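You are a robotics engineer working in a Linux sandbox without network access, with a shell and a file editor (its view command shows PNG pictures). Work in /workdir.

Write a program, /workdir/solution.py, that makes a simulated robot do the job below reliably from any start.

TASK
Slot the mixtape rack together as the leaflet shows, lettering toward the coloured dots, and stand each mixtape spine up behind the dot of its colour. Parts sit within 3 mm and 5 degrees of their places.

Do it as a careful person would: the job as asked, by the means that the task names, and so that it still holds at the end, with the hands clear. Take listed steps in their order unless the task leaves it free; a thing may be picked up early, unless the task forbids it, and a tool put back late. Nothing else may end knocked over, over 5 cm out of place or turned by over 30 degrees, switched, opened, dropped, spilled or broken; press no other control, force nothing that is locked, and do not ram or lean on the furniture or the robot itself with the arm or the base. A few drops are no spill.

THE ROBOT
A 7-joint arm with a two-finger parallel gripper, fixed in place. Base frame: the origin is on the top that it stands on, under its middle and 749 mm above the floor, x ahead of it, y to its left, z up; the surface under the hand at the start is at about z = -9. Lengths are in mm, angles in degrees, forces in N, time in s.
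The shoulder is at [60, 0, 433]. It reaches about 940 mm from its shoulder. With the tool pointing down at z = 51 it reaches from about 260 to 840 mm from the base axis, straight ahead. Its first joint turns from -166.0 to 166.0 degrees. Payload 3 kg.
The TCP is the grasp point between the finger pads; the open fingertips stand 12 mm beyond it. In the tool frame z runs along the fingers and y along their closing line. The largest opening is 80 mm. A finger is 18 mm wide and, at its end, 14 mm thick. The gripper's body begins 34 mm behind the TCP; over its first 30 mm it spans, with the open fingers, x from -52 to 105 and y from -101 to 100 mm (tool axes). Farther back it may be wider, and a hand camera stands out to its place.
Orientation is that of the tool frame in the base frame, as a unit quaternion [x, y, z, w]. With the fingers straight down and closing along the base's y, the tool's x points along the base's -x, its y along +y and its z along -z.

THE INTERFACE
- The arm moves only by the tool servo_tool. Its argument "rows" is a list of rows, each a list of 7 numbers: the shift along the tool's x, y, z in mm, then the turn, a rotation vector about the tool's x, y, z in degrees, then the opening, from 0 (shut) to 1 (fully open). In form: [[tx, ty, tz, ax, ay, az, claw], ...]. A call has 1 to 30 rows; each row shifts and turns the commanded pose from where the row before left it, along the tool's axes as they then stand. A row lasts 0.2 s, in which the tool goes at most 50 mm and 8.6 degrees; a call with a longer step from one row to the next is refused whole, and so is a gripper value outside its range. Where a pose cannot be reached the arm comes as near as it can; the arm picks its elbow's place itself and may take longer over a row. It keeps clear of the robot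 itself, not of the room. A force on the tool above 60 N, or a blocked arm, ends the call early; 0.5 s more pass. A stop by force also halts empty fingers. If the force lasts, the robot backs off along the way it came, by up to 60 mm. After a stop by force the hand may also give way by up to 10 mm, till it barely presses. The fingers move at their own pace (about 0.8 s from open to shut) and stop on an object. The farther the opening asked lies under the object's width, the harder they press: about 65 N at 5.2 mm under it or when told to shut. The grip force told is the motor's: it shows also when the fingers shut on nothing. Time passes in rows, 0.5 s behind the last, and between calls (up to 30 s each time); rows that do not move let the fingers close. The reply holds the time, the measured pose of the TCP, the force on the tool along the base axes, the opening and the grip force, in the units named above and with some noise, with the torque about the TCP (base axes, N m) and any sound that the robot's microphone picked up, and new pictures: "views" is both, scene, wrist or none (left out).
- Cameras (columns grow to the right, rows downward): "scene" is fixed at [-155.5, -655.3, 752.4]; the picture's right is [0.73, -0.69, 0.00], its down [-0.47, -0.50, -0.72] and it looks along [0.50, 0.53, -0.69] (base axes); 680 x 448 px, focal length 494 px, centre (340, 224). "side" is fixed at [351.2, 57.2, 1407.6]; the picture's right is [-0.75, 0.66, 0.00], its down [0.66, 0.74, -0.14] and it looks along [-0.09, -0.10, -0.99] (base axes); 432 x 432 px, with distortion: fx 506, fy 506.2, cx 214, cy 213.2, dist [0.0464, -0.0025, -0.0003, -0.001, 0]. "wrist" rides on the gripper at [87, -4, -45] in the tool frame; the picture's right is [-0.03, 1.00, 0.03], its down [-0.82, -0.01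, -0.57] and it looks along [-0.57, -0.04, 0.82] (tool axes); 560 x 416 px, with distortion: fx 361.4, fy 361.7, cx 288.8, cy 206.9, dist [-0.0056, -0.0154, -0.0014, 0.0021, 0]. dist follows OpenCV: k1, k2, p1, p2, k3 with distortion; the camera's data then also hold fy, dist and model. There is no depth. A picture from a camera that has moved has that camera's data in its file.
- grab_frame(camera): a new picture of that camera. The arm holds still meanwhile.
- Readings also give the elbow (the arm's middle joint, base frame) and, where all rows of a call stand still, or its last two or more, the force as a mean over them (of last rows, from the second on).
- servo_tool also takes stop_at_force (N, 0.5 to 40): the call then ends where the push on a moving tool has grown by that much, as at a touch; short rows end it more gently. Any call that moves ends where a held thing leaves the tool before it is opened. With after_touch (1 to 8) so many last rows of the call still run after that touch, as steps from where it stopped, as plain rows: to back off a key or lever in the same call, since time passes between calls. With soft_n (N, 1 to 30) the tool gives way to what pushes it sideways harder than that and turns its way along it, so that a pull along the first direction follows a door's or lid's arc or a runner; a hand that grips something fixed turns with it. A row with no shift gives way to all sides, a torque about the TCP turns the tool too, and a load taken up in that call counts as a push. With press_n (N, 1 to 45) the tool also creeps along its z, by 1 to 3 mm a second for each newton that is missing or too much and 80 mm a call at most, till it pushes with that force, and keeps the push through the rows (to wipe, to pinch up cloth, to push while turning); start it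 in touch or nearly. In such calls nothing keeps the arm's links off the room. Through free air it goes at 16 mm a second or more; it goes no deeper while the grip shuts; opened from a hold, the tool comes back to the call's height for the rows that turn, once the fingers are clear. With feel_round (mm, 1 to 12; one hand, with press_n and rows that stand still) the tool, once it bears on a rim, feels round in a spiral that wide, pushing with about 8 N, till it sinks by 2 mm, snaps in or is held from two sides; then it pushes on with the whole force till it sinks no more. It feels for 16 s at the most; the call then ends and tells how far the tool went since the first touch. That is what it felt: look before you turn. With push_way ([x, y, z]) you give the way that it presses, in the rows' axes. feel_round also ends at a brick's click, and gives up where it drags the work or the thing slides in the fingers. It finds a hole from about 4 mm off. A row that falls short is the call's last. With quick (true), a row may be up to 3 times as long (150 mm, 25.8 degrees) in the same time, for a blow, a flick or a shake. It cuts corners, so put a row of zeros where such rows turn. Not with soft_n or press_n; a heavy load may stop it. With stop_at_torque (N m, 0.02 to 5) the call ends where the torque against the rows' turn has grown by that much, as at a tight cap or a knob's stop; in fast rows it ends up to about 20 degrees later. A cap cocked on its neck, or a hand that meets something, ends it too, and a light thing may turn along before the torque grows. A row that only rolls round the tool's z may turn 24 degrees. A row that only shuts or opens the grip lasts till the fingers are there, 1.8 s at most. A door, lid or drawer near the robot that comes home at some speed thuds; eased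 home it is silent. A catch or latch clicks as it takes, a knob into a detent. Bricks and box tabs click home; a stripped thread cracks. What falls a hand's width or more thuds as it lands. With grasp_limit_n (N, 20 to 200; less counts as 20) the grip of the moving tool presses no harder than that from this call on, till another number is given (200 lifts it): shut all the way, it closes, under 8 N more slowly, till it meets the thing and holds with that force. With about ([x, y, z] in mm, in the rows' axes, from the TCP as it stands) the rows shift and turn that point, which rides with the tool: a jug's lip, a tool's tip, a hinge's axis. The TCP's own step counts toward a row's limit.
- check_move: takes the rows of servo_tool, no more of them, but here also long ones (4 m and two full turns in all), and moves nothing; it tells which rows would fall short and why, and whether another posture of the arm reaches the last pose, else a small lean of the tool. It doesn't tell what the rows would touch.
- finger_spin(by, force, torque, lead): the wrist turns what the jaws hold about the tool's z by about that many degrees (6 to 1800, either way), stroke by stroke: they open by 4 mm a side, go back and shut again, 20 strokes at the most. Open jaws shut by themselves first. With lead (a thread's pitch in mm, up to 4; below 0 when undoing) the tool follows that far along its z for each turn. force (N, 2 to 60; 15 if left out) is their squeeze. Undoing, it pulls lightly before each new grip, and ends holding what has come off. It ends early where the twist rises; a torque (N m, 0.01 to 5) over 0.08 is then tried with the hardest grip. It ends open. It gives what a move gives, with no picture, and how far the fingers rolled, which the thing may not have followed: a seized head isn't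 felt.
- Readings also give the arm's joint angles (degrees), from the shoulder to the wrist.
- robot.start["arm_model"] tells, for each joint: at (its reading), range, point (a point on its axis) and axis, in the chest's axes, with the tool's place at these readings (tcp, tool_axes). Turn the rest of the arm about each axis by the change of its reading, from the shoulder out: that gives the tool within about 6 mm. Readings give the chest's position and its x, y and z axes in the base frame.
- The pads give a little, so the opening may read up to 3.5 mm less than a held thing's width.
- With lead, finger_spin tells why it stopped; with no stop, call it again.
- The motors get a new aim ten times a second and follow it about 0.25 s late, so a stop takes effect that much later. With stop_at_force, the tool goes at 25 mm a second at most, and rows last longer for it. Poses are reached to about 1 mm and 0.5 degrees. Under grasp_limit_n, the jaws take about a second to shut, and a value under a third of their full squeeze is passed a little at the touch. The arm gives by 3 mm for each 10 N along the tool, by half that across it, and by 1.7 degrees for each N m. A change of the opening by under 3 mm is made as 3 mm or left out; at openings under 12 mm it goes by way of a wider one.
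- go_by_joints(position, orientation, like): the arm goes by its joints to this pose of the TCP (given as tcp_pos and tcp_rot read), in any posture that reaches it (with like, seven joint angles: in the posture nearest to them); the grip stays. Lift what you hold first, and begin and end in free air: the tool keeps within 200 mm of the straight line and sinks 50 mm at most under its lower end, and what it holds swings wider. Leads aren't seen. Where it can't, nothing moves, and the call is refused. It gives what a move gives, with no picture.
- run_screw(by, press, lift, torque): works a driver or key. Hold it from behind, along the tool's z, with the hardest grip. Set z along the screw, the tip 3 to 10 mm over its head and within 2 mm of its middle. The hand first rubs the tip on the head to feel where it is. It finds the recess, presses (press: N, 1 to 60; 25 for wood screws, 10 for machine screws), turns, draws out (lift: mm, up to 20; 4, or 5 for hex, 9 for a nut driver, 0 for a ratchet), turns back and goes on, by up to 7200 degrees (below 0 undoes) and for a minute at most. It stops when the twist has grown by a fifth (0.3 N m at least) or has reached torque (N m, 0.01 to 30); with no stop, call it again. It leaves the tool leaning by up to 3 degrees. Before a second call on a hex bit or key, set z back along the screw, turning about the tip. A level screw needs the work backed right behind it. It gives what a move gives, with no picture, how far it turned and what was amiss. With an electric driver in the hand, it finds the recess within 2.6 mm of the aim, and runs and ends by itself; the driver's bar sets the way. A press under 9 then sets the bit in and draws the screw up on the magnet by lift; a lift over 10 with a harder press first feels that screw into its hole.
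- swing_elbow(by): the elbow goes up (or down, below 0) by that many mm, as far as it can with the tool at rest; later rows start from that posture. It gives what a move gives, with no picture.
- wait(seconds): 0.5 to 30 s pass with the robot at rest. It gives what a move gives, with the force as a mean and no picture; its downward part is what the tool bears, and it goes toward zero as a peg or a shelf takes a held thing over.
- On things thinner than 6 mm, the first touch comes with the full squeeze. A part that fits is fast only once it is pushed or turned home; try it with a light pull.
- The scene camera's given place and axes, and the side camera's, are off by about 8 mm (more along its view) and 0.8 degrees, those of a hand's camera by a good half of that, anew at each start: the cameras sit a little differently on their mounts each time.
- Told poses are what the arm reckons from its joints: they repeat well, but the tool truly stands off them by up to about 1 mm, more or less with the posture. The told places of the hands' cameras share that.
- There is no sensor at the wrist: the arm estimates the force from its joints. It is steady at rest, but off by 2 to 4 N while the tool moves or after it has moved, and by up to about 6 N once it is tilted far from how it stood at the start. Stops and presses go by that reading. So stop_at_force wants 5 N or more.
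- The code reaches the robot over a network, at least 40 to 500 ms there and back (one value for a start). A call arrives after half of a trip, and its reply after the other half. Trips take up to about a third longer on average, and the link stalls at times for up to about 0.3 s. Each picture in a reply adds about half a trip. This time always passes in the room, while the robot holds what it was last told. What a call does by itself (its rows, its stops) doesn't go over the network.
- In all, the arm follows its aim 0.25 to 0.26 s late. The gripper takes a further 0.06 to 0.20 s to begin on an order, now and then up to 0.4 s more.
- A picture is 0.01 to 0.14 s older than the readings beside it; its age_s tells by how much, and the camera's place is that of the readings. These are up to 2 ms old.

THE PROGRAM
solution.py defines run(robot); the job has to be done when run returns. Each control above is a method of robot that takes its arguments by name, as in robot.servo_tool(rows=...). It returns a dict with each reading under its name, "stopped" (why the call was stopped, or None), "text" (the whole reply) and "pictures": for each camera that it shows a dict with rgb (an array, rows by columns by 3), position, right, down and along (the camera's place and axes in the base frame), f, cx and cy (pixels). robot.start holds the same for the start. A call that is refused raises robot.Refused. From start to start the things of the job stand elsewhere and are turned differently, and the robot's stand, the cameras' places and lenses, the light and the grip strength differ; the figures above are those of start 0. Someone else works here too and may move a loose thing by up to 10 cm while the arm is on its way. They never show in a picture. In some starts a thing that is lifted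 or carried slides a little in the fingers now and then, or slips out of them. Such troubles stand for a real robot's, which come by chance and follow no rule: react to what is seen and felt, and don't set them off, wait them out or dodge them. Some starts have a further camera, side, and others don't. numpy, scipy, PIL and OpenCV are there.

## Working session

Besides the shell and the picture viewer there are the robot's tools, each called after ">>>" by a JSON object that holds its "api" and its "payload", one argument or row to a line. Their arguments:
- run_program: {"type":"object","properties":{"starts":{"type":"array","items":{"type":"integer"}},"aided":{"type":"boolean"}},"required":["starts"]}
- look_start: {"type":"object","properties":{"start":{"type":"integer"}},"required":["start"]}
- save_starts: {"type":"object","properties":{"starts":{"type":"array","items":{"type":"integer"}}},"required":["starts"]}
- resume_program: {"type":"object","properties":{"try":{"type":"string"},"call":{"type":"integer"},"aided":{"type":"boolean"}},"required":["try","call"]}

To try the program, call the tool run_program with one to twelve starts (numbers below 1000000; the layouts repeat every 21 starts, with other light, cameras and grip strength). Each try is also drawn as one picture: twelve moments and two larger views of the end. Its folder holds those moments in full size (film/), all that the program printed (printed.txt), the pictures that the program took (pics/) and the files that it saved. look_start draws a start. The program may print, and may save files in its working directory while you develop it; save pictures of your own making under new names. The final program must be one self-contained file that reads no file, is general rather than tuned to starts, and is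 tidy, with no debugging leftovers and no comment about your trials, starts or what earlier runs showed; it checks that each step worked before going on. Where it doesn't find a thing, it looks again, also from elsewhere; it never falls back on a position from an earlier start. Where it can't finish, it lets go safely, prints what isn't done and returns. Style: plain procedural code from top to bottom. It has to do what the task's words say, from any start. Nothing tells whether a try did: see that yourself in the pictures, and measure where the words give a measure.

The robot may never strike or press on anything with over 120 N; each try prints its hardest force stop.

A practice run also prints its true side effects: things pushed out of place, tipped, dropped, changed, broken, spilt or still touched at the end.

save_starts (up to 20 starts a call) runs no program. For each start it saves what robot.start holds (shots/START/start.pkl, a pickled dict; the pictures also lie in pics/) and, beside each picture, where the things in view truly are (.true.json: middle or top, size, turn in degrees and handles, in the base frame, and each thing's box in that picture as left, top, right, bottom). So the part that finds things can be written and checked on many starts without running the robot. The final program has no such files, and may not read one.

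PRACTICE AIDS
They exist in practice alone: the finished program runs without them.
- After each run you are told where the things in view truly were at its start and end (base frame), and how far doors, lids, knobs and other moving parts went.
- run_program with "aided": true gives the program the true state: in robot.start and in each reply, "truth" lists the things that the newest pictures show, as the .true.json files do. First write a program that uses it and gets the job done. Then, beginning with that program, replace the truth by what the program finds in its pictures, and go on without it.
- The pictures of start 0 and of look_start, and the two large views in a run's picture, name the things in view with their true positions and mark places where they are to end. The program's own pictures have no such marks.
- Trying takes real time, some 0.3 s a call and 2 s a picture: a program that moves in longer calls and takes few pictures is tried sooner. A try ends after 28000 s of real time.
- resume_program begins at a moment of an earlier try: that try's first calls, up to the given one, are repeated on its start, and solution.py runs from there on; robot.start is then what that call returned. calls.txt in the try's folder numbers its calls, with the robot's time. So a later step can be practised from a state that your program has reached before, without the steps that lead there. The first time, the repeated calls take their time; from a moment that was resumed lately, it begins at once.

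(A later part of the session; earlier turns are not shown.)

```bash
cd /workdir && cat src/a_head.py src/b_shapes.py src/g_survey.py
```

```text
"""Slots the mixtape rack together and stands each mixtape behind the dot of its colour.

Lengths are in mm and angles in degrees. A pose is a 4 x 4 matrix. A part's own frame has its origin in
the middle of its lower edge, x along it, y through its thickness and z up. The base has its dots at -x.
"""
import itertools

import cv2
import numpy as np
from scipy.optimize import linear_sum_assignment
from scipy.sparse.csgraph import dijkstra
from scipy.spatial import cKDTree
from scipy.spatial.transform import Rotation


# ---------------------------------------------------------------- poses

def shift(x=0.0, y=0.0, z=0.0):
    pose = np.eye(4)
    pose[:3, 3] = x, y, z
    return pose


def turn(x=0.0, y=0.0, z=0.0):
    pose = np.eye(4)
    pose[:3, :3] = Rotation.from_rotvec([x, y, z], degrees=True).as_matrix()
    return pose


def pose_of(six):
    return shift(*six[:3]) @ turn(*six[3:])


def six_of(pose):
    return np.r_[pose[:3, 3], Rotation.from_matrix(pose[:3, :3]).as_rotvec(degrees=True)]


def inverse(pose):
    return np.linalg.inv(pose)


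def moved(pose, points):
    return np.asarray(points, float) @ np.swapaxes(pose[..., :3, :3], -1, -2) + pose[..., None, :3, 3]


def apart(a, b):
    """Distance and angle between two poses."""
    six = six_of(inverse(a) @ b)
    return np.linalg.norm(six[:3]), np.linalg.norm(six[3:])


def heading(pose):
    return np.degrees(np.arctan2(pose[1, 0], pose[0, 0]))


def unit(vectors):
    return vectors / np.maximum(np.linalg.norm(vectors, axis=-1, keepdims=True), 1e-9)


# ---------------------------------------------------------------- the kit's shapes, up to a scale that is measured

SLOTS = (168.25, 56.1, -56.1, -168.25)
BAYS = tuple(middle + step for middle in (112.17, 0, -112.17) for step in (35, 0, -35))
BASE_TOP, RIB_TOP, DOT_X, NOTCH_X = 21, 33, -71, 61.1
SEAT_Z = {"divider": 5, "sign": 29.7, "rail": 29.7, "tape": BASE_TOP}
UPRIGHT = turn(x=90)
ACROSS = turn(z=90) @ turn(x=90)


def prism(frame, half, *loops):
    """Outlines in a frame's xy plane, drawn out by `half` to both sides."""
    loops = [np.array(loop, float) for loop in loops]
    return {"frame": frame, "half": half, "from": np.concatenate(loops),
            "to": np.concatenate([np.roll(loop, -1, 0) for loop in loops])}


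def rectangle(x0, x1, y0, y1):
    return [(x0, y0), (x1, y0), (x1, y1), (x0, y1)]


def mirrored(half_outline):
    return half_outline + [(-x, y) for x, y in reversed(half_outline)]


def notch(middle, half, mouth, floor, bevel=2.5):
    """A notch with a bevelled mouth, as a piece of an outline that runs towards +x."""
    lip = mouth + np.sign(floor - mouth) * bevel
    return [(middle - half - bevel, mouth), (middle - half, lip), (middle - half, floor),
            (middle + half, floor), (middle + half, lip), (middle + half + bevel, mouth)]


def shape(prisms):
    """Prisms, their bounds, and points spread over their edges."""
    starts, ends = [], []
    for part in prisms:
        a, b = ([moved(part["frame"], np.c_[corners, np.full(len(corners), side * part["half"])]) for side in (-1, 1)]
                for corners in (part["from"], part["to"]))
        starts += [a[0], a[1], a[0]]
        ends += [b[0], b[1], a[1]]
    starts, spans = np.concatenate(starts), np.concatenate(ends) - np.concatenate(starts)
    lengths = np.linalg.norm(spans, axis=1)
    counts = np.where(lengths < 3, 0, np.maximum(3, lengths // 3)).astype(int)
    edge = np.repeat(np.arange(len(counts)), counts)
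    along = np.concatenate([np.arange(1, n + 1) / (n + 1) for n in counts])
    return {"prisms": prisms, "points": starts[edge] + spans[edge] * along[:, None], "tangents": unit(spans)[edge],
            "edge": edge, "weights": counts[edge] ** -0.5, "half": np.ptp(starts, axis=0) / 2}


def base_shape():
    plate = prism(shift(z=BASE_TOP / 2), BASE_TOP / 2, rectangle(-79.9, 79.9, -185, 185),
                  *[rectangle(-35.45, 35.45, y - 4.3, y + 4.3) for y in SLOTS])
    ribs = [((a + b) / 2, 8.25, 6) for a, b in zip(BAYS, BAYS[1:]) if a - b < 36]
    ribs += [(y + side * 8.8, 3, 0.7) for y in SLOTS for side in (-1, 1) if abs(y + side) < SLOTS[0]]
    return shape([plate] + [prism(shift(y=y) @ ACROSS, 40.1, mirrored([(foot, BASE_TOP), (top, RIB_TOP)]))
                            for y, foot, top in ribs])


def divider_shape():
    outline = [(33.5, 0), (35, 1.5), (35, 16), (78, 16), (78, 61)] + notch(NOTCH_X, 3.45, 61, 42.8)[::-1]
    return shape([prism(UPRIGHT, 4, mirrored(outline))])


def board_shape(height):
    notches = notch(SLOTS[1], 4.6, 0, 18.2) + notch(SLOTS[0], 4.6, 0, 18.2)
    return shape([prism(UPRIGHT, 3, mirrored(notches + [(185, 0), (185, height - 4), (181, height)]))])


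SHAPES = {"base": base_shape(), "divider": divider_shape(), "sign": board_shape(100), "rail": board_shape(36),
          "tape": shape([prism(UPRIGHT, 8.45, rectangle(-54.45, 54.45, 0, 70))])}


# ---------------------------------------------------------------- looking round

# Views of the kit: the point looked at in the base's frame, the distance, the bearing and the slant.
BASE_VIEWS = [(10, 0, 370, 180, 8), (-10, 0, 350, 0, 12)]
PART_VIEWS = [(0, 270, 340, 0, 12), (0, 230, 360, -90, 22), (0, -210, 340, -90, 22), (0, -300, 340, 0, 12),
              (0, -250, 360, 90, 22), (0, 210, 340, 90, 22)]


def base_in(world, view, near):
    """The bare base as one picture of the hand camera shows it near a point, or None."""
    scales = world["scale"] * np.array([0.94, 0.98, 1.02, 1.06])
    for likeness, pose, scale in base_candidates(view, near, 400, range(0, 180, 3), scales, 3)[:4]:
        eye = view["camera"][:3, 3]
        base = guess("base", shift(*(pose[:3, 3] - eye) * (world["scale"] / scale - 1)) @ pose, (6, 6, 15, 0.7, 0.7, 2))
        fit(world, [view], [base], reaches=(5, 5, 3, 3, 2, 2))
        log("base_in", round(likeness, 2), round(base["match"], 2), round(base["shown"]), six_of(base["pose"]))  #dev
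        if likeness > 0.35 and base["match"] > 0.65 and base["shown"] > 100:
            return base["pose"]
    return None


def find_base(robot, world):
    """Looks where the fixed cameras suggest the base, and then all round."""
    hints = [base_candidates(view_of(robot.grab_frame(camera=name)["pictures"][name]), (300, 0, 0), 720,
                             range(0, 180, 4), [world["scale"]], 4)[0]
             for name in robot.start["pictures"] if name != "wrist"]
    places = [pose for _, pose, _ in sorted(hints, key=lambda hint: -hint[0])]
    for place in places + [turn(z=angle) @ shift(x=430) for angle in (0, -40, 40, -80, 80)]:
        outward = np.degrees(np.arctan2(place[1, 3], place[0, 3]))
        bearing = heading(place) + 180 * (np.cos(np.radians(heading(place) - outward)) < 0)
        view = look(robot, world, place[:3, 3], 430, bearing, 15)
        pose = base_in(world, view, place[:3, 3]) if view else None
        if pose is not None:
            return pose, view
    raise Trouble("the rack's base is nowhere to be seen")


def patch_colours(world, views, points):
    """The colours at some points, for each picture that shows most of them."""
    seen = [visible(world, view, points, world["things"]) for view in views]
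    return [colours_at(view, project(view, points[None, shown]))[0] + 1
            for view, shown in zip(views, seen) if shown.mean() > 0.6]


def ring_colour(world, views, base, bay, radius):
    """The colour on a circle round the middle of a bay's dot."""
    angles = np.arange(12) * np.pi / 6
    ring = np.c_[DOT_X + radius * np.cos(angles), bay + radius * np.sin(angles), np.full(12, BASE_TOP)]
    return typical(patch_colours(world, views, moved(base, ring * world["scale"])))


def typical(patches):
    """The usual colour of a patch, from those pictures in which glare washes it out least."""
    colours = sorted((np.median(patch, 0) for patch in patches), key=lambda colour: -np.ptp(np.log(colour)))
    return np.median(colours[:2], 0) if colours else np.ones(3)


def dottiness(world, views, base):
    return np.median([np.ptp(np.log(ring_colour(world, views, base, bay, 2) / ring_colour(world, views, base, bay, 7.5)))
                      for bay in BAYS])


def views_of(robot, world, frame, plan):
    views = [look(robot, world, moved(frame, [(x, y, 30)])[0], distance, heading(frame) + bearing, slant)
             for x, y, distance, bearing, slant in plan]
    return [view for view in views if view]


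def calibrated(world, views, scale):
    """Copies of the world and the views with base, scale and camera mount fitted, beginning with a guess of the scale."""
    world, views = dict(world, scale=scale), [dict(view) for view in views]
    base, hits = guess("base", world["kit"], BASE_SPREAD), []
    for number, view in enumerate(views):
        pose = base_in(world, view, world["kit"][:3, 3])
        if pose is not None:
            alone = guess("base", pose @ turn(z=180 * (apart(pose, world["kit"])[1] > 90)), BASE_SPREAD)
            hits += [(number, 0, dict(hit, thing=base)) for _, _, hit in all_hits(world, [view], [alone], [], 2)]
    for reach in (100, 10, 2):
        adjust(world, views, [base], hits, reach, True)
    fit(world, views, [base], reaches=(4, 2.5, 2), calibrate=True)
    log("calibrated", scale, round(world["scale"], 3), round(base["pose"][2, 3], 1), round(base["match"], 3))  #dev
    return dict(world, base=base, things=[base], level=base["pose"][2, 3]), views


def measure_base(robot, world):
    """Finds the base and its front, and measures on it the kit's scale and how the hand camera truly sits."""
    pose, view = find_base(robot, world)
    pose = max((pose, pose @ turn(z=180)), key=lambda way_round: dottiness(world, [view], way_round))
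    kit = shift(*pose[:3, 3]) @ turn(z=heading(pose))
    world.update(kit=kit, floor=kit[2, 3] + 125)
    views = [view] + views_of(robot, world, kit, BASE_VIEWS)
    best, views = max((calibrated(world, views, scale) for scale in np.arange(0.91, 1.04, 0.02)),
                      key=lambda trial: trial[0]["base"]["match"])
    if len(views) < 2 or best["base"]["match"] < 0.7:
        raise Trouble("the pictures of the base don't agree")
    world.update(best, floor=best["level"] + 125)
    return views


def survey(robot, world):
    """Finds the base, the dots' colours and the parts."""
    views = measure_base(robot, world)
    base, clearest = world["base"], world["base"]["match"]
    views += views_of(robot, world, base["pose"], PART_VIEWS)
    fit(world, views, [base], reaches=(6, 4, 2.5, 2), calibrate=True)
    world["level"] = base["pose"][2, 3]
    find_parts(world, views, 0.55)
    world.update(floor=world["level"], headroom=TRAVEL_HEIGHT)

    # A touch on a rib of the base gives the height more surely than the pictures do.
    rib = base["pose"] @ shift(0, BAYS[3] / 2 * world["scale"], RIB_TOP * world["scale"])
    error = press(robot, world, base, rib, 8, 26)
    log("level", world["level"], "touch", error)  #dev
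    world["mount"] = shift(*np.mean([view["tool"][2, :3] for view in views], 0) * error) @ world["mount"]
    for view in views:
        view.update(slack=np.eye(4), camera=view["tool"] @ world["mount"])
    for thing in world["things"]:
        spread = (8, 8, 0.3, 0.1, 0.1, 3) if thing is base else STANDING_SPREAD[thing["kind"]]
        thing.update(guess(thing["kind"], raised(thing["pose"], error), spread))
    fit(world, views, world["things"], reaches=(7, 5, 3, 2, 2), calibrate=True)
    if base["match"] < clearest - 0.07:
        raise Trouble("the pictures of the base don't agree with what was felt")
    world.update({"kit": base["pose"], "level": base["pose"][2, 3], "floor": base["pose"][2, 3], "good match": 0.86 * base["match"]})
    log("mount", six_of(inverse(world["told_mount"]) @ world["mount"]), round(world["scale"], 3), six_of(base["pose"]), np.abs([six_of(v["slack"]) for v in views]).max(0))  #dev
    take_stock(world, views)
    read_tapes(world, views)
    read_dots(robot, world, views)
    dump(world, views)  #dev


def read_dots(robot, world, views):
    """Takes the dots' colours. In full light two may look alike; they are looked at from all sides, so the hand shades them."""
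    base = world["base"]["pose"]
    for count, (slant, bearing) in enumerate(itertools.product((35, 12, 50), (180, 0, 90, -90, 135, -45, 45, -135))):
        world["dots"] = tints([ring_colour(world, views, base, bay, 1.2) for bay in BAYS])
        unlike, pair = min((np.linalg.norm(world["dots"][a] - world["dots"][b]), (a, b))
                           for a, b in itertools.combinations(range(len(BAYS)), 2))
        log("dots", unlike, pair)  #dev
        if unlike > 0.25:
            break
        x, y = np.array([DOT_X, BAYS[pair[count % 2]]]) * world["scale"]
        views += views_of(robot, world, base, [(x, y, 160, bearing, slant)])


def forget(world, thing):
    world["things"] = [other for other in world["things"] if other is not thing]


def rack_shape(world):
    """The base with all that is set in it, as one shape."""
    back = inverse(placed(world, world["base"], None))
    return shape([dict(part, frame=back @ placed(world, thing, None) @ part["frame"]) for thing in world["things"]
                  if thing is world["base"] or thing.get("job") for part in thing["form"]["prisms"]])


def refit(world, views, thing, spread, nudges=(), least=0.6):
    """Measures a thing afresh where it is believed to be and, if it matches poorly, at places nudged from there.

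    Tells whether it was found, or None if the pictures don't show its place. What is set in the base goes with it.
    """
    whole = thing is world["base"]
    rides = [other is thing or bool(whole and other.get("job")) for other in world["things"]]
    others = [other for other, along in zip(world["things"], rides) if not along]
    form, pivot = rack_shape(world) if whole else thing["form"], guess(thing["kind"], thing["pose"], 0, thing["held"])["pivot"]
    best = None
    for nudge in [np.eye(4), *nudges]:
        trial = dict(guess(thing["kind"], thing["pose"] @ pivot @ nudge @ inverse(pivot), spread, thing["held"]), form=form)
        fit(world, [dict(view) for view in views], [trial], others, (12, 8, 5, 3, 2) if thing["held"] else (7, 4, 3, 2, 2))
        trial["evidence"] = trial["shown"] * (trial["match"] - 0.5)
        if best is None or trial["evidence"] > best["evidence"] + 0.04 * best["shown"] + 0.7:
            best = trial
        if trial["shown"] < 2 or (trial is best and trial["match"] > 0.87 and (thing["held"] or np.allclose(nudge, np.eye(4)))):
            break
    log("  refit", thing["kind"], "held" * thing["held"], six_of(inverse(thing["pose"] @ pivot) @ best["pose"] @ pivot), round(best["match"], 2), round(best["shown"]))  #dev
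    if best["match"] < least:
        return None if best["shown"] < 15 else False
    change = best["pose"] @ inverse(thing["pose"])
    for other in itertools.compress(world["things"], rides):
        other["pose"] = change @ other["pose"]
    return True


def find_rack(world, views):
    """Measures the base, with all that is set in it, and searches round its place if it matches poorly there."""
    base = world["base"]
    if refit(world, views, base, RACK_SPREAD, AROUND, 0.77) is not False:
        return
    trace(views)
    form = rack_shape(world)
    points, tangents = moved(placed(world, base, None), form["points"][::16]), form["tangents"][::16] @ base["pose"][:3, :3].T
    seen = [visible(world, view, points, [dict(base, form=form)]) for view in views]
    shifts = np.array([shift(x, y) for x, y in itertools.product(range(-114, 115, 3), repeat=2) if np.hypot(x, y) < 115])
    found = []
    for angle in np.arange(-30, 31, 1.5):
        changes = base["pose"] @ shifts @ turn(z=angle) @ inverse(base["pose"])
        likeness = sum(support(view, changes, points[some], tangents[some])[0].sum(1) for view, some in zip(views, seen))
        found.append((likeness.max(), shifts[likeness.argmax()] @ turn(z=angle)))
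    nudges = [nudge for _, nudge in sorted(found, key=lambda entry: -entry[0])[:4]]
    if not refit(world, views, base, RACK_SPREAD, nudges):
        raise Trouble("the rack can't be found again")


def take_stock(world, views):
    """Brings what is known about the rack and the loose parts into line with new pictures."""
    find_rack(world, views)
    for part in world["things"][1:]:
        if part.get("job"):
            found = part["kind"] != "tape" or refit(world, views, part, SEATED_SPREAD["tape"], least=0.45)
        else:
            spread = FALLEN_SPREAD if part.get("fallen") else STANDING_SPREAD[part["kind"]]
            found = refit(world, views, part, spread, least=world["good match"])
        if found is False:
            forget(world, part)
    find_parts(world, views, world["good match"])


def read_tapes(world, views):
    """Adds to what is known of each mixtape's colour, from the rims of its spine and ends."""
    along, rim = np.linspace(-0.47, 0.47, 24), (-0.35, 0.35)
    patches = [(along, rim, [1]), ([-0.5], rim, 0.6 + along / 2), ([0.5], rim, 0.6 + along / 2)]
    for tape in parts_of(world, "tape"):
        for patch in patches + [(along, [side], [0.92]) for side in (-0.5, 0.5) if tape.get("fallen")]:
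            tape["colours"] = tape.get("colours", []) + patch_colours(world, views, face_points(world, tape, *patch))


def right_way_up(world, views, tape):
    """A mixtape that has fallen, with its frame set so that z points away from its label and to its spine."""
    turned = dict(tape, pose=tape["pose"] @ shift(z=size_of(world, "tape")[2]) @ turn(y=180))
    return max((tape, turned), key=lambda one: max(lettering(world, views, one, side) or 0 for side in (-1, 1))
               + 0.3 * one["pose"][2, 2] ** 3)


def look_round(robot, world, point, bearings):
    """Looks at the place under a point from several sides, for parts that have been moved or have fallen."""
    frame = shift(*point[:2], world["level"]) @ turn(z=heading(world["kit"]))
    views = views_of(robot, world, frame, [(0, 0, 370, bearing, 22) for bearing in bearings])
    if views:
        take_stock(world, views)
        for kind in COUNT:
            while len(views) > 2 and missing(world, kind) and (part := find_fallen(world, views, kind, point)):
                world["things"].append(right_way_up(world, views, part) if kind == "tape" else part)
        read_tapes(world, views)


def face_points(world, part, xs, ys, zs):
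    """A grid on a part, given in shares of its length, thickness and height."""
    return moved(part["pose"], np.array(list(itertools.product(xs, ys, zs))) * size_of(world, part["kind"]))


def tints(colours):
    """Hue and saturation, freed of the light's own colour, as points whose distance tells how unlike they are."""
    palest = min(colours, key=lambda colour: np.ptp(np.log(colour)))
    colours = np.array(colours) / (palest if np.ptp(np.log(palest)) < 0.2 else 1)
    red, green, blue = colours.T / colours.max(1)
    points = np.c_[red - (green + blue) / 2, (green - blue) * 0.866]
    saturation = np.linalg.norm(points, axis=1, keepdims=True)
    return np.c_[points / (saturation + 0.07), 0.7 * saturation]


def lettering(world, views, part, side):
    """How much writing the pictures show on one face of the sign or on a mixtape's label; None if they don't show it."""
    reach, height = (0.28, 0.78) if part["kind"] == "sign" else (0.1, 0.27)
    points = face_points(world, part, np.linspace(-reach, reach, 90), [side / 2], height + np.array([-0.06, 0, 0.06]))
    facing = [view for view in views if unit(view["camera"][:3, 3] - points.mean(0)) @ part["pose"][:3, 1] * side > 0.12]
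    contrasts = [abs(np.diff(np.log(patch[:, 0] + 25))).mean() for patch in patch_colours(world, facing, points)]
    return np.median(contrasts) if contrasts else None
```

```bash
cd /workdir && cat src/h_grasp.py src/f_move.py
```

```text
# ---------------------------------------------------------------- choosing a grip

GRIP_DEPTH = {"divider": 7, "sign": 8, "rail": 5, "tape": 5}
WAY_IN = [shift(z=height) for height in range(20, 130, 20)]

# The tray, about the base's place on it: its holders and rim as low boxes, and spots between them that are flat.
TRAY = [(-62, 62, 222, 395, 0, 10), (40, 120, -405, -215, 0, 10), (-120, -40, -405, -235, 0, 10),
        (-165, 165, 405, 412, 0, 3), (-165, 165, -412, -405, 0, 3), (158, 165, -412, 412, 0, 3), (-165, -158, -412, 412, 0, 3)]
TRAY += [(x - 13, x + 13, y - 23, y + 23, 0, 15) for x in (-132, 132) for y in (-113, 113)]
FLAT_SPOTS = [(x, y) for x in (-110, 110) for y in (250, 300, 345)] + [(-100, 0), (100, 0), (0, -290), (0, -345)]


def raised(pose, height):
    return shift(z=height) @ pose


def is_board(part):
    return part["kind"] in ("sign", "rail")


def tilt(pose):
    return np.degrees(np.arccos(np.clip(pose[2, 2], -1, 1)))


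def seats(world, job):
    """The poses in the rack that are right for a job's part."""
    base, kind = world["base"]["pose"], job["kind"]
    seat = base @ shift(*np.r_[job["at"], SEAT_Z[kind]] * world["scale"]) @ turn(z=-90 * (kind in ("sign", "rail")))
    return [seat] if kind == "sign" else [seat, seat @ turn(z=180)]


def on_tray(world, limits):
    pose, half = box(*np.multiply(limits, world["scale"]))
    return world["kit"] @ pose, half


def tray_boxes(world):
    return [on_tray(world, limits) for limits in TRAY] + world["bad spots"]


def surroundings(world, thing):
    """Boxes that the hand must keep clear of when it is at a part. The table shows where a part lies deeper than the tray."""
    pose, half = bounds(world, thing)
    floor = min(world["floor"], pose[2, 3] - abs(pose[2, :3]) @ half)
    return obstacles(dict(world, floor=floor), thing) + STAND + [on_tray(world, (-165, 165, -412, 412, -30, 0))]


def finger_room(world, thing, tool, width):
    """How much wider than a part the fingers open round it: at most so far that they stand half way to its neighbours."""
    boxes = surroundings(world, thing)
    return next((room for room in (15, 11, 8, 5.5, 4.5) if box_gap([tool], fingers(width + 2 * room)[:1], boxes)[0] > -1), 3.5)


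def standing_places(world, thing):
    """Poses on the tray's flat spots, with their prices.

    A part that is far from upright may be stood on end first, if a slanting grip on its top edge can follow there.
    """
    length, thickness, height = size_of(world, thing["kind"])
    ends = (0, -1, 1) if tilt(thing["pose"]) > 40 and not is_board(thing) else (0,)
    places, boxes = [], obstacles(dict(world, floor=-400), thing) + tray_boxes(world) + STAND
    for (x, y), angle, end in itertools.product(FLAT_SPOTS, range(0, 360, 30), ends):
        stance = shift(z=length / 2) @ turn(y=-90 * end) @ shift(z=-height / 2) if end else np.eye(4)
        pose = world["kit"] @ shift(x * world["scale"], y * world["scale"]) @ turn(z=angle) @ stance
        gap = box_gap([np.eye(4)], [bounds(world, dict(thing, pose=pose))], boxes)[0]
        price = 30 / gap + np.linalg.norm((pose - thing["pose"])[:2, 3]) / 300 if gap > 6 else np.inf
        if end and gap > 6:
            tool = pose @ shift(end * (length / 2 - 20), 0, height - 5) @ turn(y=180 + 45 * end)
            price += 6 + 40 * (abs(thing["pose"][2, 0]) > 0.9) + rough_price(world, surroundings(world, thing), tool, thickness)
        if price < np.inf:
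            places.append((price, pose))
    return places


def way_out(world, thing):
    """Shifts that take a part out of its holder, and from under the robot's stand where that overhangs it."""
    pose, half = bounds(world, thing)
    for aside in (0, -15, 15, -30, 30, -45, 45):
        sideways = unit(np.cross([0, 0, 1], pose[:3, 0])) * aside
        way = [shift(z=18)] + [shift(*sideways + [0, 0, height]) for height in range(20, 150, 20)]
        if box_gap(way[1:], [(pose, half)], STAND).min() > 8:
            return way
    return [shift(z=height) for height in range(20, 150, 20)]


def upright_grips(world, thing, leans):
    """Grips on the faces of a standing part. With a lean, the fingers tip the part about its lower edge as they shut.

    A grip has the tool's pose in the part's frame ("hold"), the part's pose once it is gripped ("from"), the width
    between the fingers then ("span"), and the width that they need to get round it ("round").
    """
    kind = thing["kind"]
    length, thickness, height = size_of(world, kind)
    step, usual = (15, 45) if length > 200 else (7, 16)
    most, grips = int((length / 2 - 18) // step) * step, []
    for offset, flip, pitch, lean in itertools.product(range(-most, most + 1, step), (0, 180), range(-50, 51, 10), leans):
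        depth = GRIP_DEPTH[kind] - (tip_depth(pitch) - tip_depth(0)) * (kind == "rail")
        grips.append({"price": (offset / usual) ** 2 + abs(pitch) / 7 + (pitch / 35) ** 4 + lean ** 2 / 4,
                      "hold": shift(offset, 0, height - depth) @ turn(z=flip) @ turn(y=180 + pitch),
                      "from": thing["pose"] @ turn(x=lean), "span": thickness,
                      "round": thickness + 2 * height * np.radians(abs(lean))})
    return grips


def tip_depth(pitch):
    """How far the lowest corner of a pitched finger lies under the TCP."""
    return 12 * np.cos(np.radians(pitch)) + 9 * abs(np.sin(np.radians(pitch)))


def all_grips(world, thing):
    """Grips on a part that lies anyhow: on its faces from either long edge, and on its long edges from either face."""
    length, thickness, height = size_of(world, thing["kind"])
    sides = [(shift(z=height), thickness, (17, 10), length / 2 - 15), (turn(x=180), thickness, (17, 10), 28)]
    sides += [(shift(0, -side * thickness / 2, height / 2) @ turn(x=90 * side), height, (thickness + 6, thickness - 1.5, 7),
               25 if thing["kind"] == "divider" else 42) for side in (-1, 1) if height < 75]
    grips = []
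    for side, span, depths, most in sides:
        for share, flip, pitch, depth, lean in itertools.product((0, -0.5, 0.5, -1, 1), (0, 180), range(-75, 76, 15), depths,
                                                                 (0, -12, 12, -25, 25)):
            middle = side @ shift(share * most, 0, -depth / 2)
            tip = middle @ shift(z=-depth / 2) @ turn(z=flip) @ turn(y=180 + pitch)
            hold = tip @ shift(9 * np.sign(pitch), 0, -12)
            start = thing["pose"] @ middle @ turn(x=lean) @ inverse(middle)
            slant = 180 - tilt(start @ hold)
            if slant < 80:
                grips.append({"price": (share * most / 35) ** 2 + (slant / 35) ** 2 + (lean / 8) ** 2 + 2 * depths.index(depth) ** 2,
                              "hold": hold, "from": start, "span": span, "round": span + (depth + 6) * np.radians(abs(lean))})
    return grips


def ladder(world, kind, hold, pose, way):
    """What it costs to hold a part at a pose and along a way from there, and the postures for that."""
    part = bounds(world, {"kind": kind, "pose": inverse(hold)})
    return posture_chain(world, np.array([np.eye(4)] + way) @ pose @ hold, HAND + [part])


def crampedness(world, boxes, tool, way, width):
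    """A price for how near the hand comes to the boxes on its way; infinite where it would touch them."""
    tools = np.array([np.eye(4)] + way[:4]) @ tool
    gap = box_gap(tools[:1], fingers(width), boxes + tray_boxes(world))[0] * 3 + 7
    for some in (tools[:1], tools[1:]):
        if gap > 1:
            gap = min(gap, box_gap(some, HAND, boxes).min(), box_gap(some, fingers(width), boxes).min() * 3 + 10)
    return 6 * max(1 - gap / 12, 0) ** 2 if gap > 1 else np.inf


def rough_price(world, boxes, tool, width):
    """About what it would cost to grip at a pose of the tool, or at the same with the fingers swapped."""
    prices = [(crampedness(world, boxes, one, WAY_IN, width), one) for one in (tool, tool @ turn(z=180))]
    return min((price + posture_chain(world, [one], HAND)[0] for price, one in prices if price < np.inf), default=np.inf)


def best_move(world, thing, grips, goals, refused=()):
    """The cheapest grip that takes a part to one of the goals, each a (price, pose), or None.

    The grip comes back with its whole "price", the number of its "goal" and the "way" out of the part's place.
    """
    kind, way, best, patience = thing["kind"], way_out(world, thing), {"price": np.inf}, 150
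    own, boxes = [bounds(world, dict(thing, pose=np.eye(4)))], surroundings(world, thing)
    for grip in sorted(grips, key=lambda grip: grip["price"]):
        hold, price = grip["hold"], grip["price"] + min(price for price, _ in goals)
        if price > best["price"] or patience < 0:
            break
        if any(np.allclose(hold, other) for other in refused) or box_gap([hold], HAND, own)[0] < 2:
            continue
        price += crampedness(world, boxes, grip["from"] @ hold, way, grip["round"])
        cost, leaving = ladder(world, kind, hold, grip["from"], way) if price < best["price"] else (np.inf, [])
        price += cost - min(price for price, _ in goals)
        for number in np.argsort([price for price, _ in goals]):
            total = price + goals[number][0]
            if total < best["price"]:
                total += crampedness(world, boxes, goals[number][1] @ hold, WAY_IN, grip["span"])
            if total < best["price"]:
                patience -= best["price"] < 25
                cost, arriving = ladder(world, kind, hold, goals[number][1], WAY_IN)
                total += cost + (np.linalg.norm(leaving[-1] - arriving[-1]) / 200 if len(arriving) > 3 else np.inf)
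            if total < best["price"]:
                best = dict(grip, price=total, goal=number, way=way)
    return best if "goal" in best else None


def freeing_stroke(world, thing, tried):
    """The shift by which a part that lies flat is best drawn to where a grip across it has room, or None."""
    pose, half = bounds(world, thing)
    if abs(pose[2, 1]) < 0.85 or is_board(thing):
        return None
    boxes, choices = surroundings(world, thing), []
    tool = shift(*pose[:3, 3] + [0, 0, 14 - half[1]]) @ turn(z=heading(pose)) @ turn(y=180)
    for angle, distance in itertools.product(range(0, 360, 15), (30, 55, 80, 105, 130)):
        stroke = (world["kit"] @ turn(z=angle))[:3, 0] * distance
        way = [shift(*part) for part in np.linspace(0, stroke, 8)]
        gaps, steps = (box_gap(way, [(raised(pose, 2), half)], some)
                       for some in (obstacles(dict(world, floor=-400), thing), tray_boxes(world)))
        if gaps.min() > min(gaps[0], 8) - 1:
            price = distance / 60 + 3 * (steps.min() < min(steps[0], 0) - 1) + rough_price(world, boxes, way[-1] @ tool, 80)
            choices.append((price + 6 * sum(unit(other) @ unit(stroke) > 0.9 for other in tried), stroke))
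    price, stroke = min(choices, key=lambda choice: choice[0], default=(np.inf, None))
    return stroke if price < 18 else None


def move_to_seat(world, thing, job):
    goals = [(0, seat) for seat in seats(world, job)]
    for leans in ((0,), (-3, 3, -6, 6)) if tilt(thing["pose"]) < 20 else ():
        move = best_move(world, thing, upright_grips(world, thing, leans), goals, job["failed grips"])
        if move:
            return move
    return None


# ---------------------------------------------------------------- moving

TRAVEL_HEIGHT = 135


class Trouble(Exception):
    """A step did not work."""


def size_of(world, kind):
    return 2 * SHAPES[kind]["half"] * world["scale"]


def bounds(world, thing):
    half = size_of(world, thing["kind"]) / 2
    return thing["pose"] @ shift(z=half[2]), half


def fingers(width):
    return [box(-9, 9, -width / 2 - 14, width / 2 + 14, -8, 12), box(-11, 11, -width / 2 - 26, width / 2 + 26, -34, -16)]


def carried_boxes(world):
    return HAND + fingers(world["opening"]) + [bounds(world, thing) for thing in world["things"] if thing["held"]]


def obstacles(world, but=None):
    """Boxes round the things, the table, and the whole strip behind the kit in which the leaflet leans."""
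    boxes = [bounds(world, thing) for thing in world["things"] if thing is not but and not thing["held"]]
    boxes.append(box(-2000, 2000, -2000, 2000, -500, world["floor"]))
    if "kit" in world:
        pose, half = box(0, 150, -600, 600, 0, 335)
        boxes.append((world["kit"] @ shift(x=172) @ turn(y=30) @ pose, half))
    return boxes


def note(world, reply, aim):
    """Keeps a reply, and the pose from which the next rows count."""
    tool = told_tool(reply)
    distance, angle = apart(aim, tool)
    world.update(reply=reply, tool=tool, posture=np.array(reply["joint angles"]),
                 aim=aim if distance < 1.5 and angle < 0.8 and not reply["stopped"] else tool)


def rows_to(start, goal, opening, pace):
    six = six_of(inverse(start) @ goal)
    count = int(max(1, np.ceil(np.linalg.norm(six[:3]) / pace), np.ceil(np.linalg.norm(six[3:]) / min(pace / 2, 7))))
    return [[*(turn(*-six[3:] * row / count)[:3, :3] @ six[:3] / count).tolist(), *(six[3:] / count).tolist(),
             float(opening) / 80] for row in range(count)]


def slide(robot, world, *legs, **options):
    """Straight moves, each leg a (pose, mm a row). Tells whether the last pose was reached."""
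    rows, goal = [], world["aim"]
    for pose, pace in legs:
        rows += rows_to(goal, pose, world["opening"], pace)
        goal = pose
    for first in range(0, len(rows), 30):
        reply = robot.servo_tool(rows=rows[first:first + 30], **options)
        if reply["stopped"] or "out of reach" in reply["text"]:
            break
    note(world, reply, goal)
    distance, angle = apart(goal, world["tool"])
    return not reply["stopped"] and distance < 4 and angle < 2.5


def set_opening(robot, world, opening):
    world["opening"] = opening
    note(world, robot.servo_tool(rows=[[0, 0, 0, 0, 0, 0, float(opening) / 80]] * 2), world["aim"])
    return world["reply"]["gripper_width"]


def posture_chain(world, tools, carried):
    """The handiest clear postures in which the arm follows these poses, as far as it can, and what they cost."""
    boxes, chains, costs = obstacles(world), None, None
    for tool in tools:
        postures = postures_for(tool)
        if not len(postures):
            break
        gaps = arm_gap(postures, boxes, carried)
        own = awkwardness(postures) + 6 * np.maximum(1 - gaps / 40, 0) ** 2 + np.where(gaps < 3, np.inf, 0)
        if chains is None:
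            longer, totals = postures[:, None], own + np.linalg.norm(postures - world["posture"], axis=1) / 600
        else:
            steps = abs(postures[:, None] - chains[:, -1]).max(2)
            ways = costs + np.where(steps < 30, (steps / 8) ** 2, np.inf)
            longer, totals = np.concatenate([chains[ways.argmin(1)], postures[:, None]], 1), own + ways.min(1)
        if totals.min() == np.inf:
            break
        chains, costs = longer, totals
    if chains is None:
        return np.inf, []
    return costs.min() / chains.shape[1] + 3 * (len(tools) - chains.shape[1]), chains[costs.argmin()]


def way_is_clear(world, start, goal, height):
    """Whether the arm keeps its distance from everything while its joints run straight to another posture."""
    postures = np.linspace(start, goal, int(abs(goal - start).max() / 4) + 5)
    tools, boxes, carried = arm_at(postures)[0], obstacles(world), carried_boxes(world)
    gone = np.r_[0, np.cumsum(np.linalg.norm(np.diff(tools[:, :3, 3], axis=0), axis=1))]
    lean = np.degrees(np.arccos(np.clip(-tools[:, 2, 2], -1, 1)))
    gaps = np.minimum(box_gap(tools, carried, boxes + STAND), arm_gap(postures, boxes, carried))
    above = box_gap(tools, carried, [box(-2000, 2000, -2000, 2000, -2000, world["floor"])])
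    return lean.max() < max(lean[0], lean[-1]) + 25 and all(
        np.all(room >= np.minimum(wanted, np.minimum(room[0] + rise * gone, room[-1] + rise * (gone[-1] - gone)) - 3))
        for room, wanted, rise in ((gaps, 25, 0.08), (above, height - 15, 0.5)))


def route(world, goal, height, scattered=0):
    """Postures that lead clear of everything to the goal posture, or None. Scattered ones widen the search."""
    if way_is_clear(world, world["posture"], goal, height):
        return [goal]
    nodes, carried = [world["posture"], goal], carried_boxes(world)
    ends = arm_at(nodes)[0]
    middle = ends.mean(0)[:3, 3]
    for posture, tool in zip(nodes[:2], ends):
        outward = unit((tool[:3, 3] - SHOULDER) * [1, 1, 0])
        for rise, out, along in itertools.product((30, 90, 180, 300), (-70, 0, 70, 160), (0, 1)):
            options = postures_for(shift(*outward * out + (middle - tool[:3, 3]) * along + [0, 0, rise]) @ tool, 6.0)
            if len(options):
                nodes.append(options[(np.linalg.norm(options - posture, axis=1) + 30 * awkwardness(options)).argmin()])
    between = np.linspace(*nodes[:2], scattered) + np.random.default_rng(0).normal(0, 18, (scattered, 7))
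    nodes = np.concatenate([nodes, np.clip(between, JOINT_RANGE[:, 0] + 3, JOINT_RANGE[:, 1] - 3)])
    gaps = np.minimum(box_gap(arm_at(nodes)[0], carried, obstacles(world) + STAND), arm_gap(nodes, obstacles(world), carried))
    nodes = nodes[(gaps > 25) | (np.arange(len(nodes)) < 2)]
    lengths = np.linalg.norm(nodes[:, None] - nodes, axis=2) + 30
    for _ in range(500):
        distances, towards = dijkstra(lengths, indices=1, return_predecessors=True)
        if distances[0] > 1e5:
            break
        path = [0]
        while path[-1] != 1:
            path.append(towards[path[-1]])
        bad = next(((a, b) for a, b in zip(path, path[1:]) if not way_is_clear(world, nodes[a], nodes[b], height)), None)
        if bad is None:
            return list(nodes[path[1:]])
        lengths[bad] = lengths[bad[::-1]] = 1e6
    return None


def travel(robot, world, goal):
    """Goes through free air to a posture."""
    postures = route(world, goal, world["headroom"]) or route(world, goal, 0) or route(world, goal, 0, 60)
    if postures is None:
        raise Trouble("there is no clear way for the arm")
    while postures:
        tool = arm_at(postures[0])[0][0]
        try:
            note(world, robot.go_by_joints(position=tool[:3, 3].tolist(), like=postures[0].tolist(),
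                                           orientation=Rotation.from_matrix(tool[:3, :3]).as_quat().tolist()), tool)
        except robot.Refused as refusal:
            log("  refused", world["posture"], postures[0], refusal)  #dev
            if abs(postures[0] - world["posture"]).max() < 12 or len(postures) > 12:
                raise Trouble(f"the arm refused a move ({refusal})") from None
            postures.insert(0, (world["posture"] + postures[0]) / 2)
            continue
        if abs(postures[0] - world["posture"]).max() > 15: log("  other posture", world["posture"], postures[0])  #dev
        if world["reply"]["stopped"]:
            raise Trouble(f"the arm was stopped on its way ({world['reply']['stopped']})")
        postures.pop(0)


def snap(robot, world):
    return wrist_view(world, robot.grab_frame(camera="wrist")["pictures"]["wrist"], world["reply"]["gripper_width"])


def look(robot, world, target, distance, bearing, slant):
    """A picture of a point from a handy pose near this distance, compass bearing and slant, or None."""
    choices, carried = [], carried_boxes(world)
    changes = itertools.product((0, -20, 20, -45, 45, -90, 90, 180), (0, -12, 12, 25), (0, -40, 50, 120))
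    for price, swing, tip, back in sorted((abs(s) / 25 + abs(t) / 15 + abs(b) / 50, s, t, b) for s, t, b in changes):
        if choices and price > min(cost for cost, _ in choices):
            break
        camera = (shift(*target) @ turn(z=bearing + swing + 90) @ turn(x=180 - slant - tip) @ shift(z=-distance - back))
        tool = camera @ inverse(world["told_mount"])
        if box_gap([tool], carried, obstacles(world) + STAND)[0] > 25:
            cost, postures = posture_chain(world, [tool], carried)
            choices += [(cost + price, posture) for posture in postures]
    for _, posture in sorted(choices, key=lambda choice: choice[0])[:4]:
        try:
            travel(robot, world, posture)
        except Trouble:
            if world["reply"]["stopped"]:
                raise
            continue
        return snap(robot, world)
    return None
```

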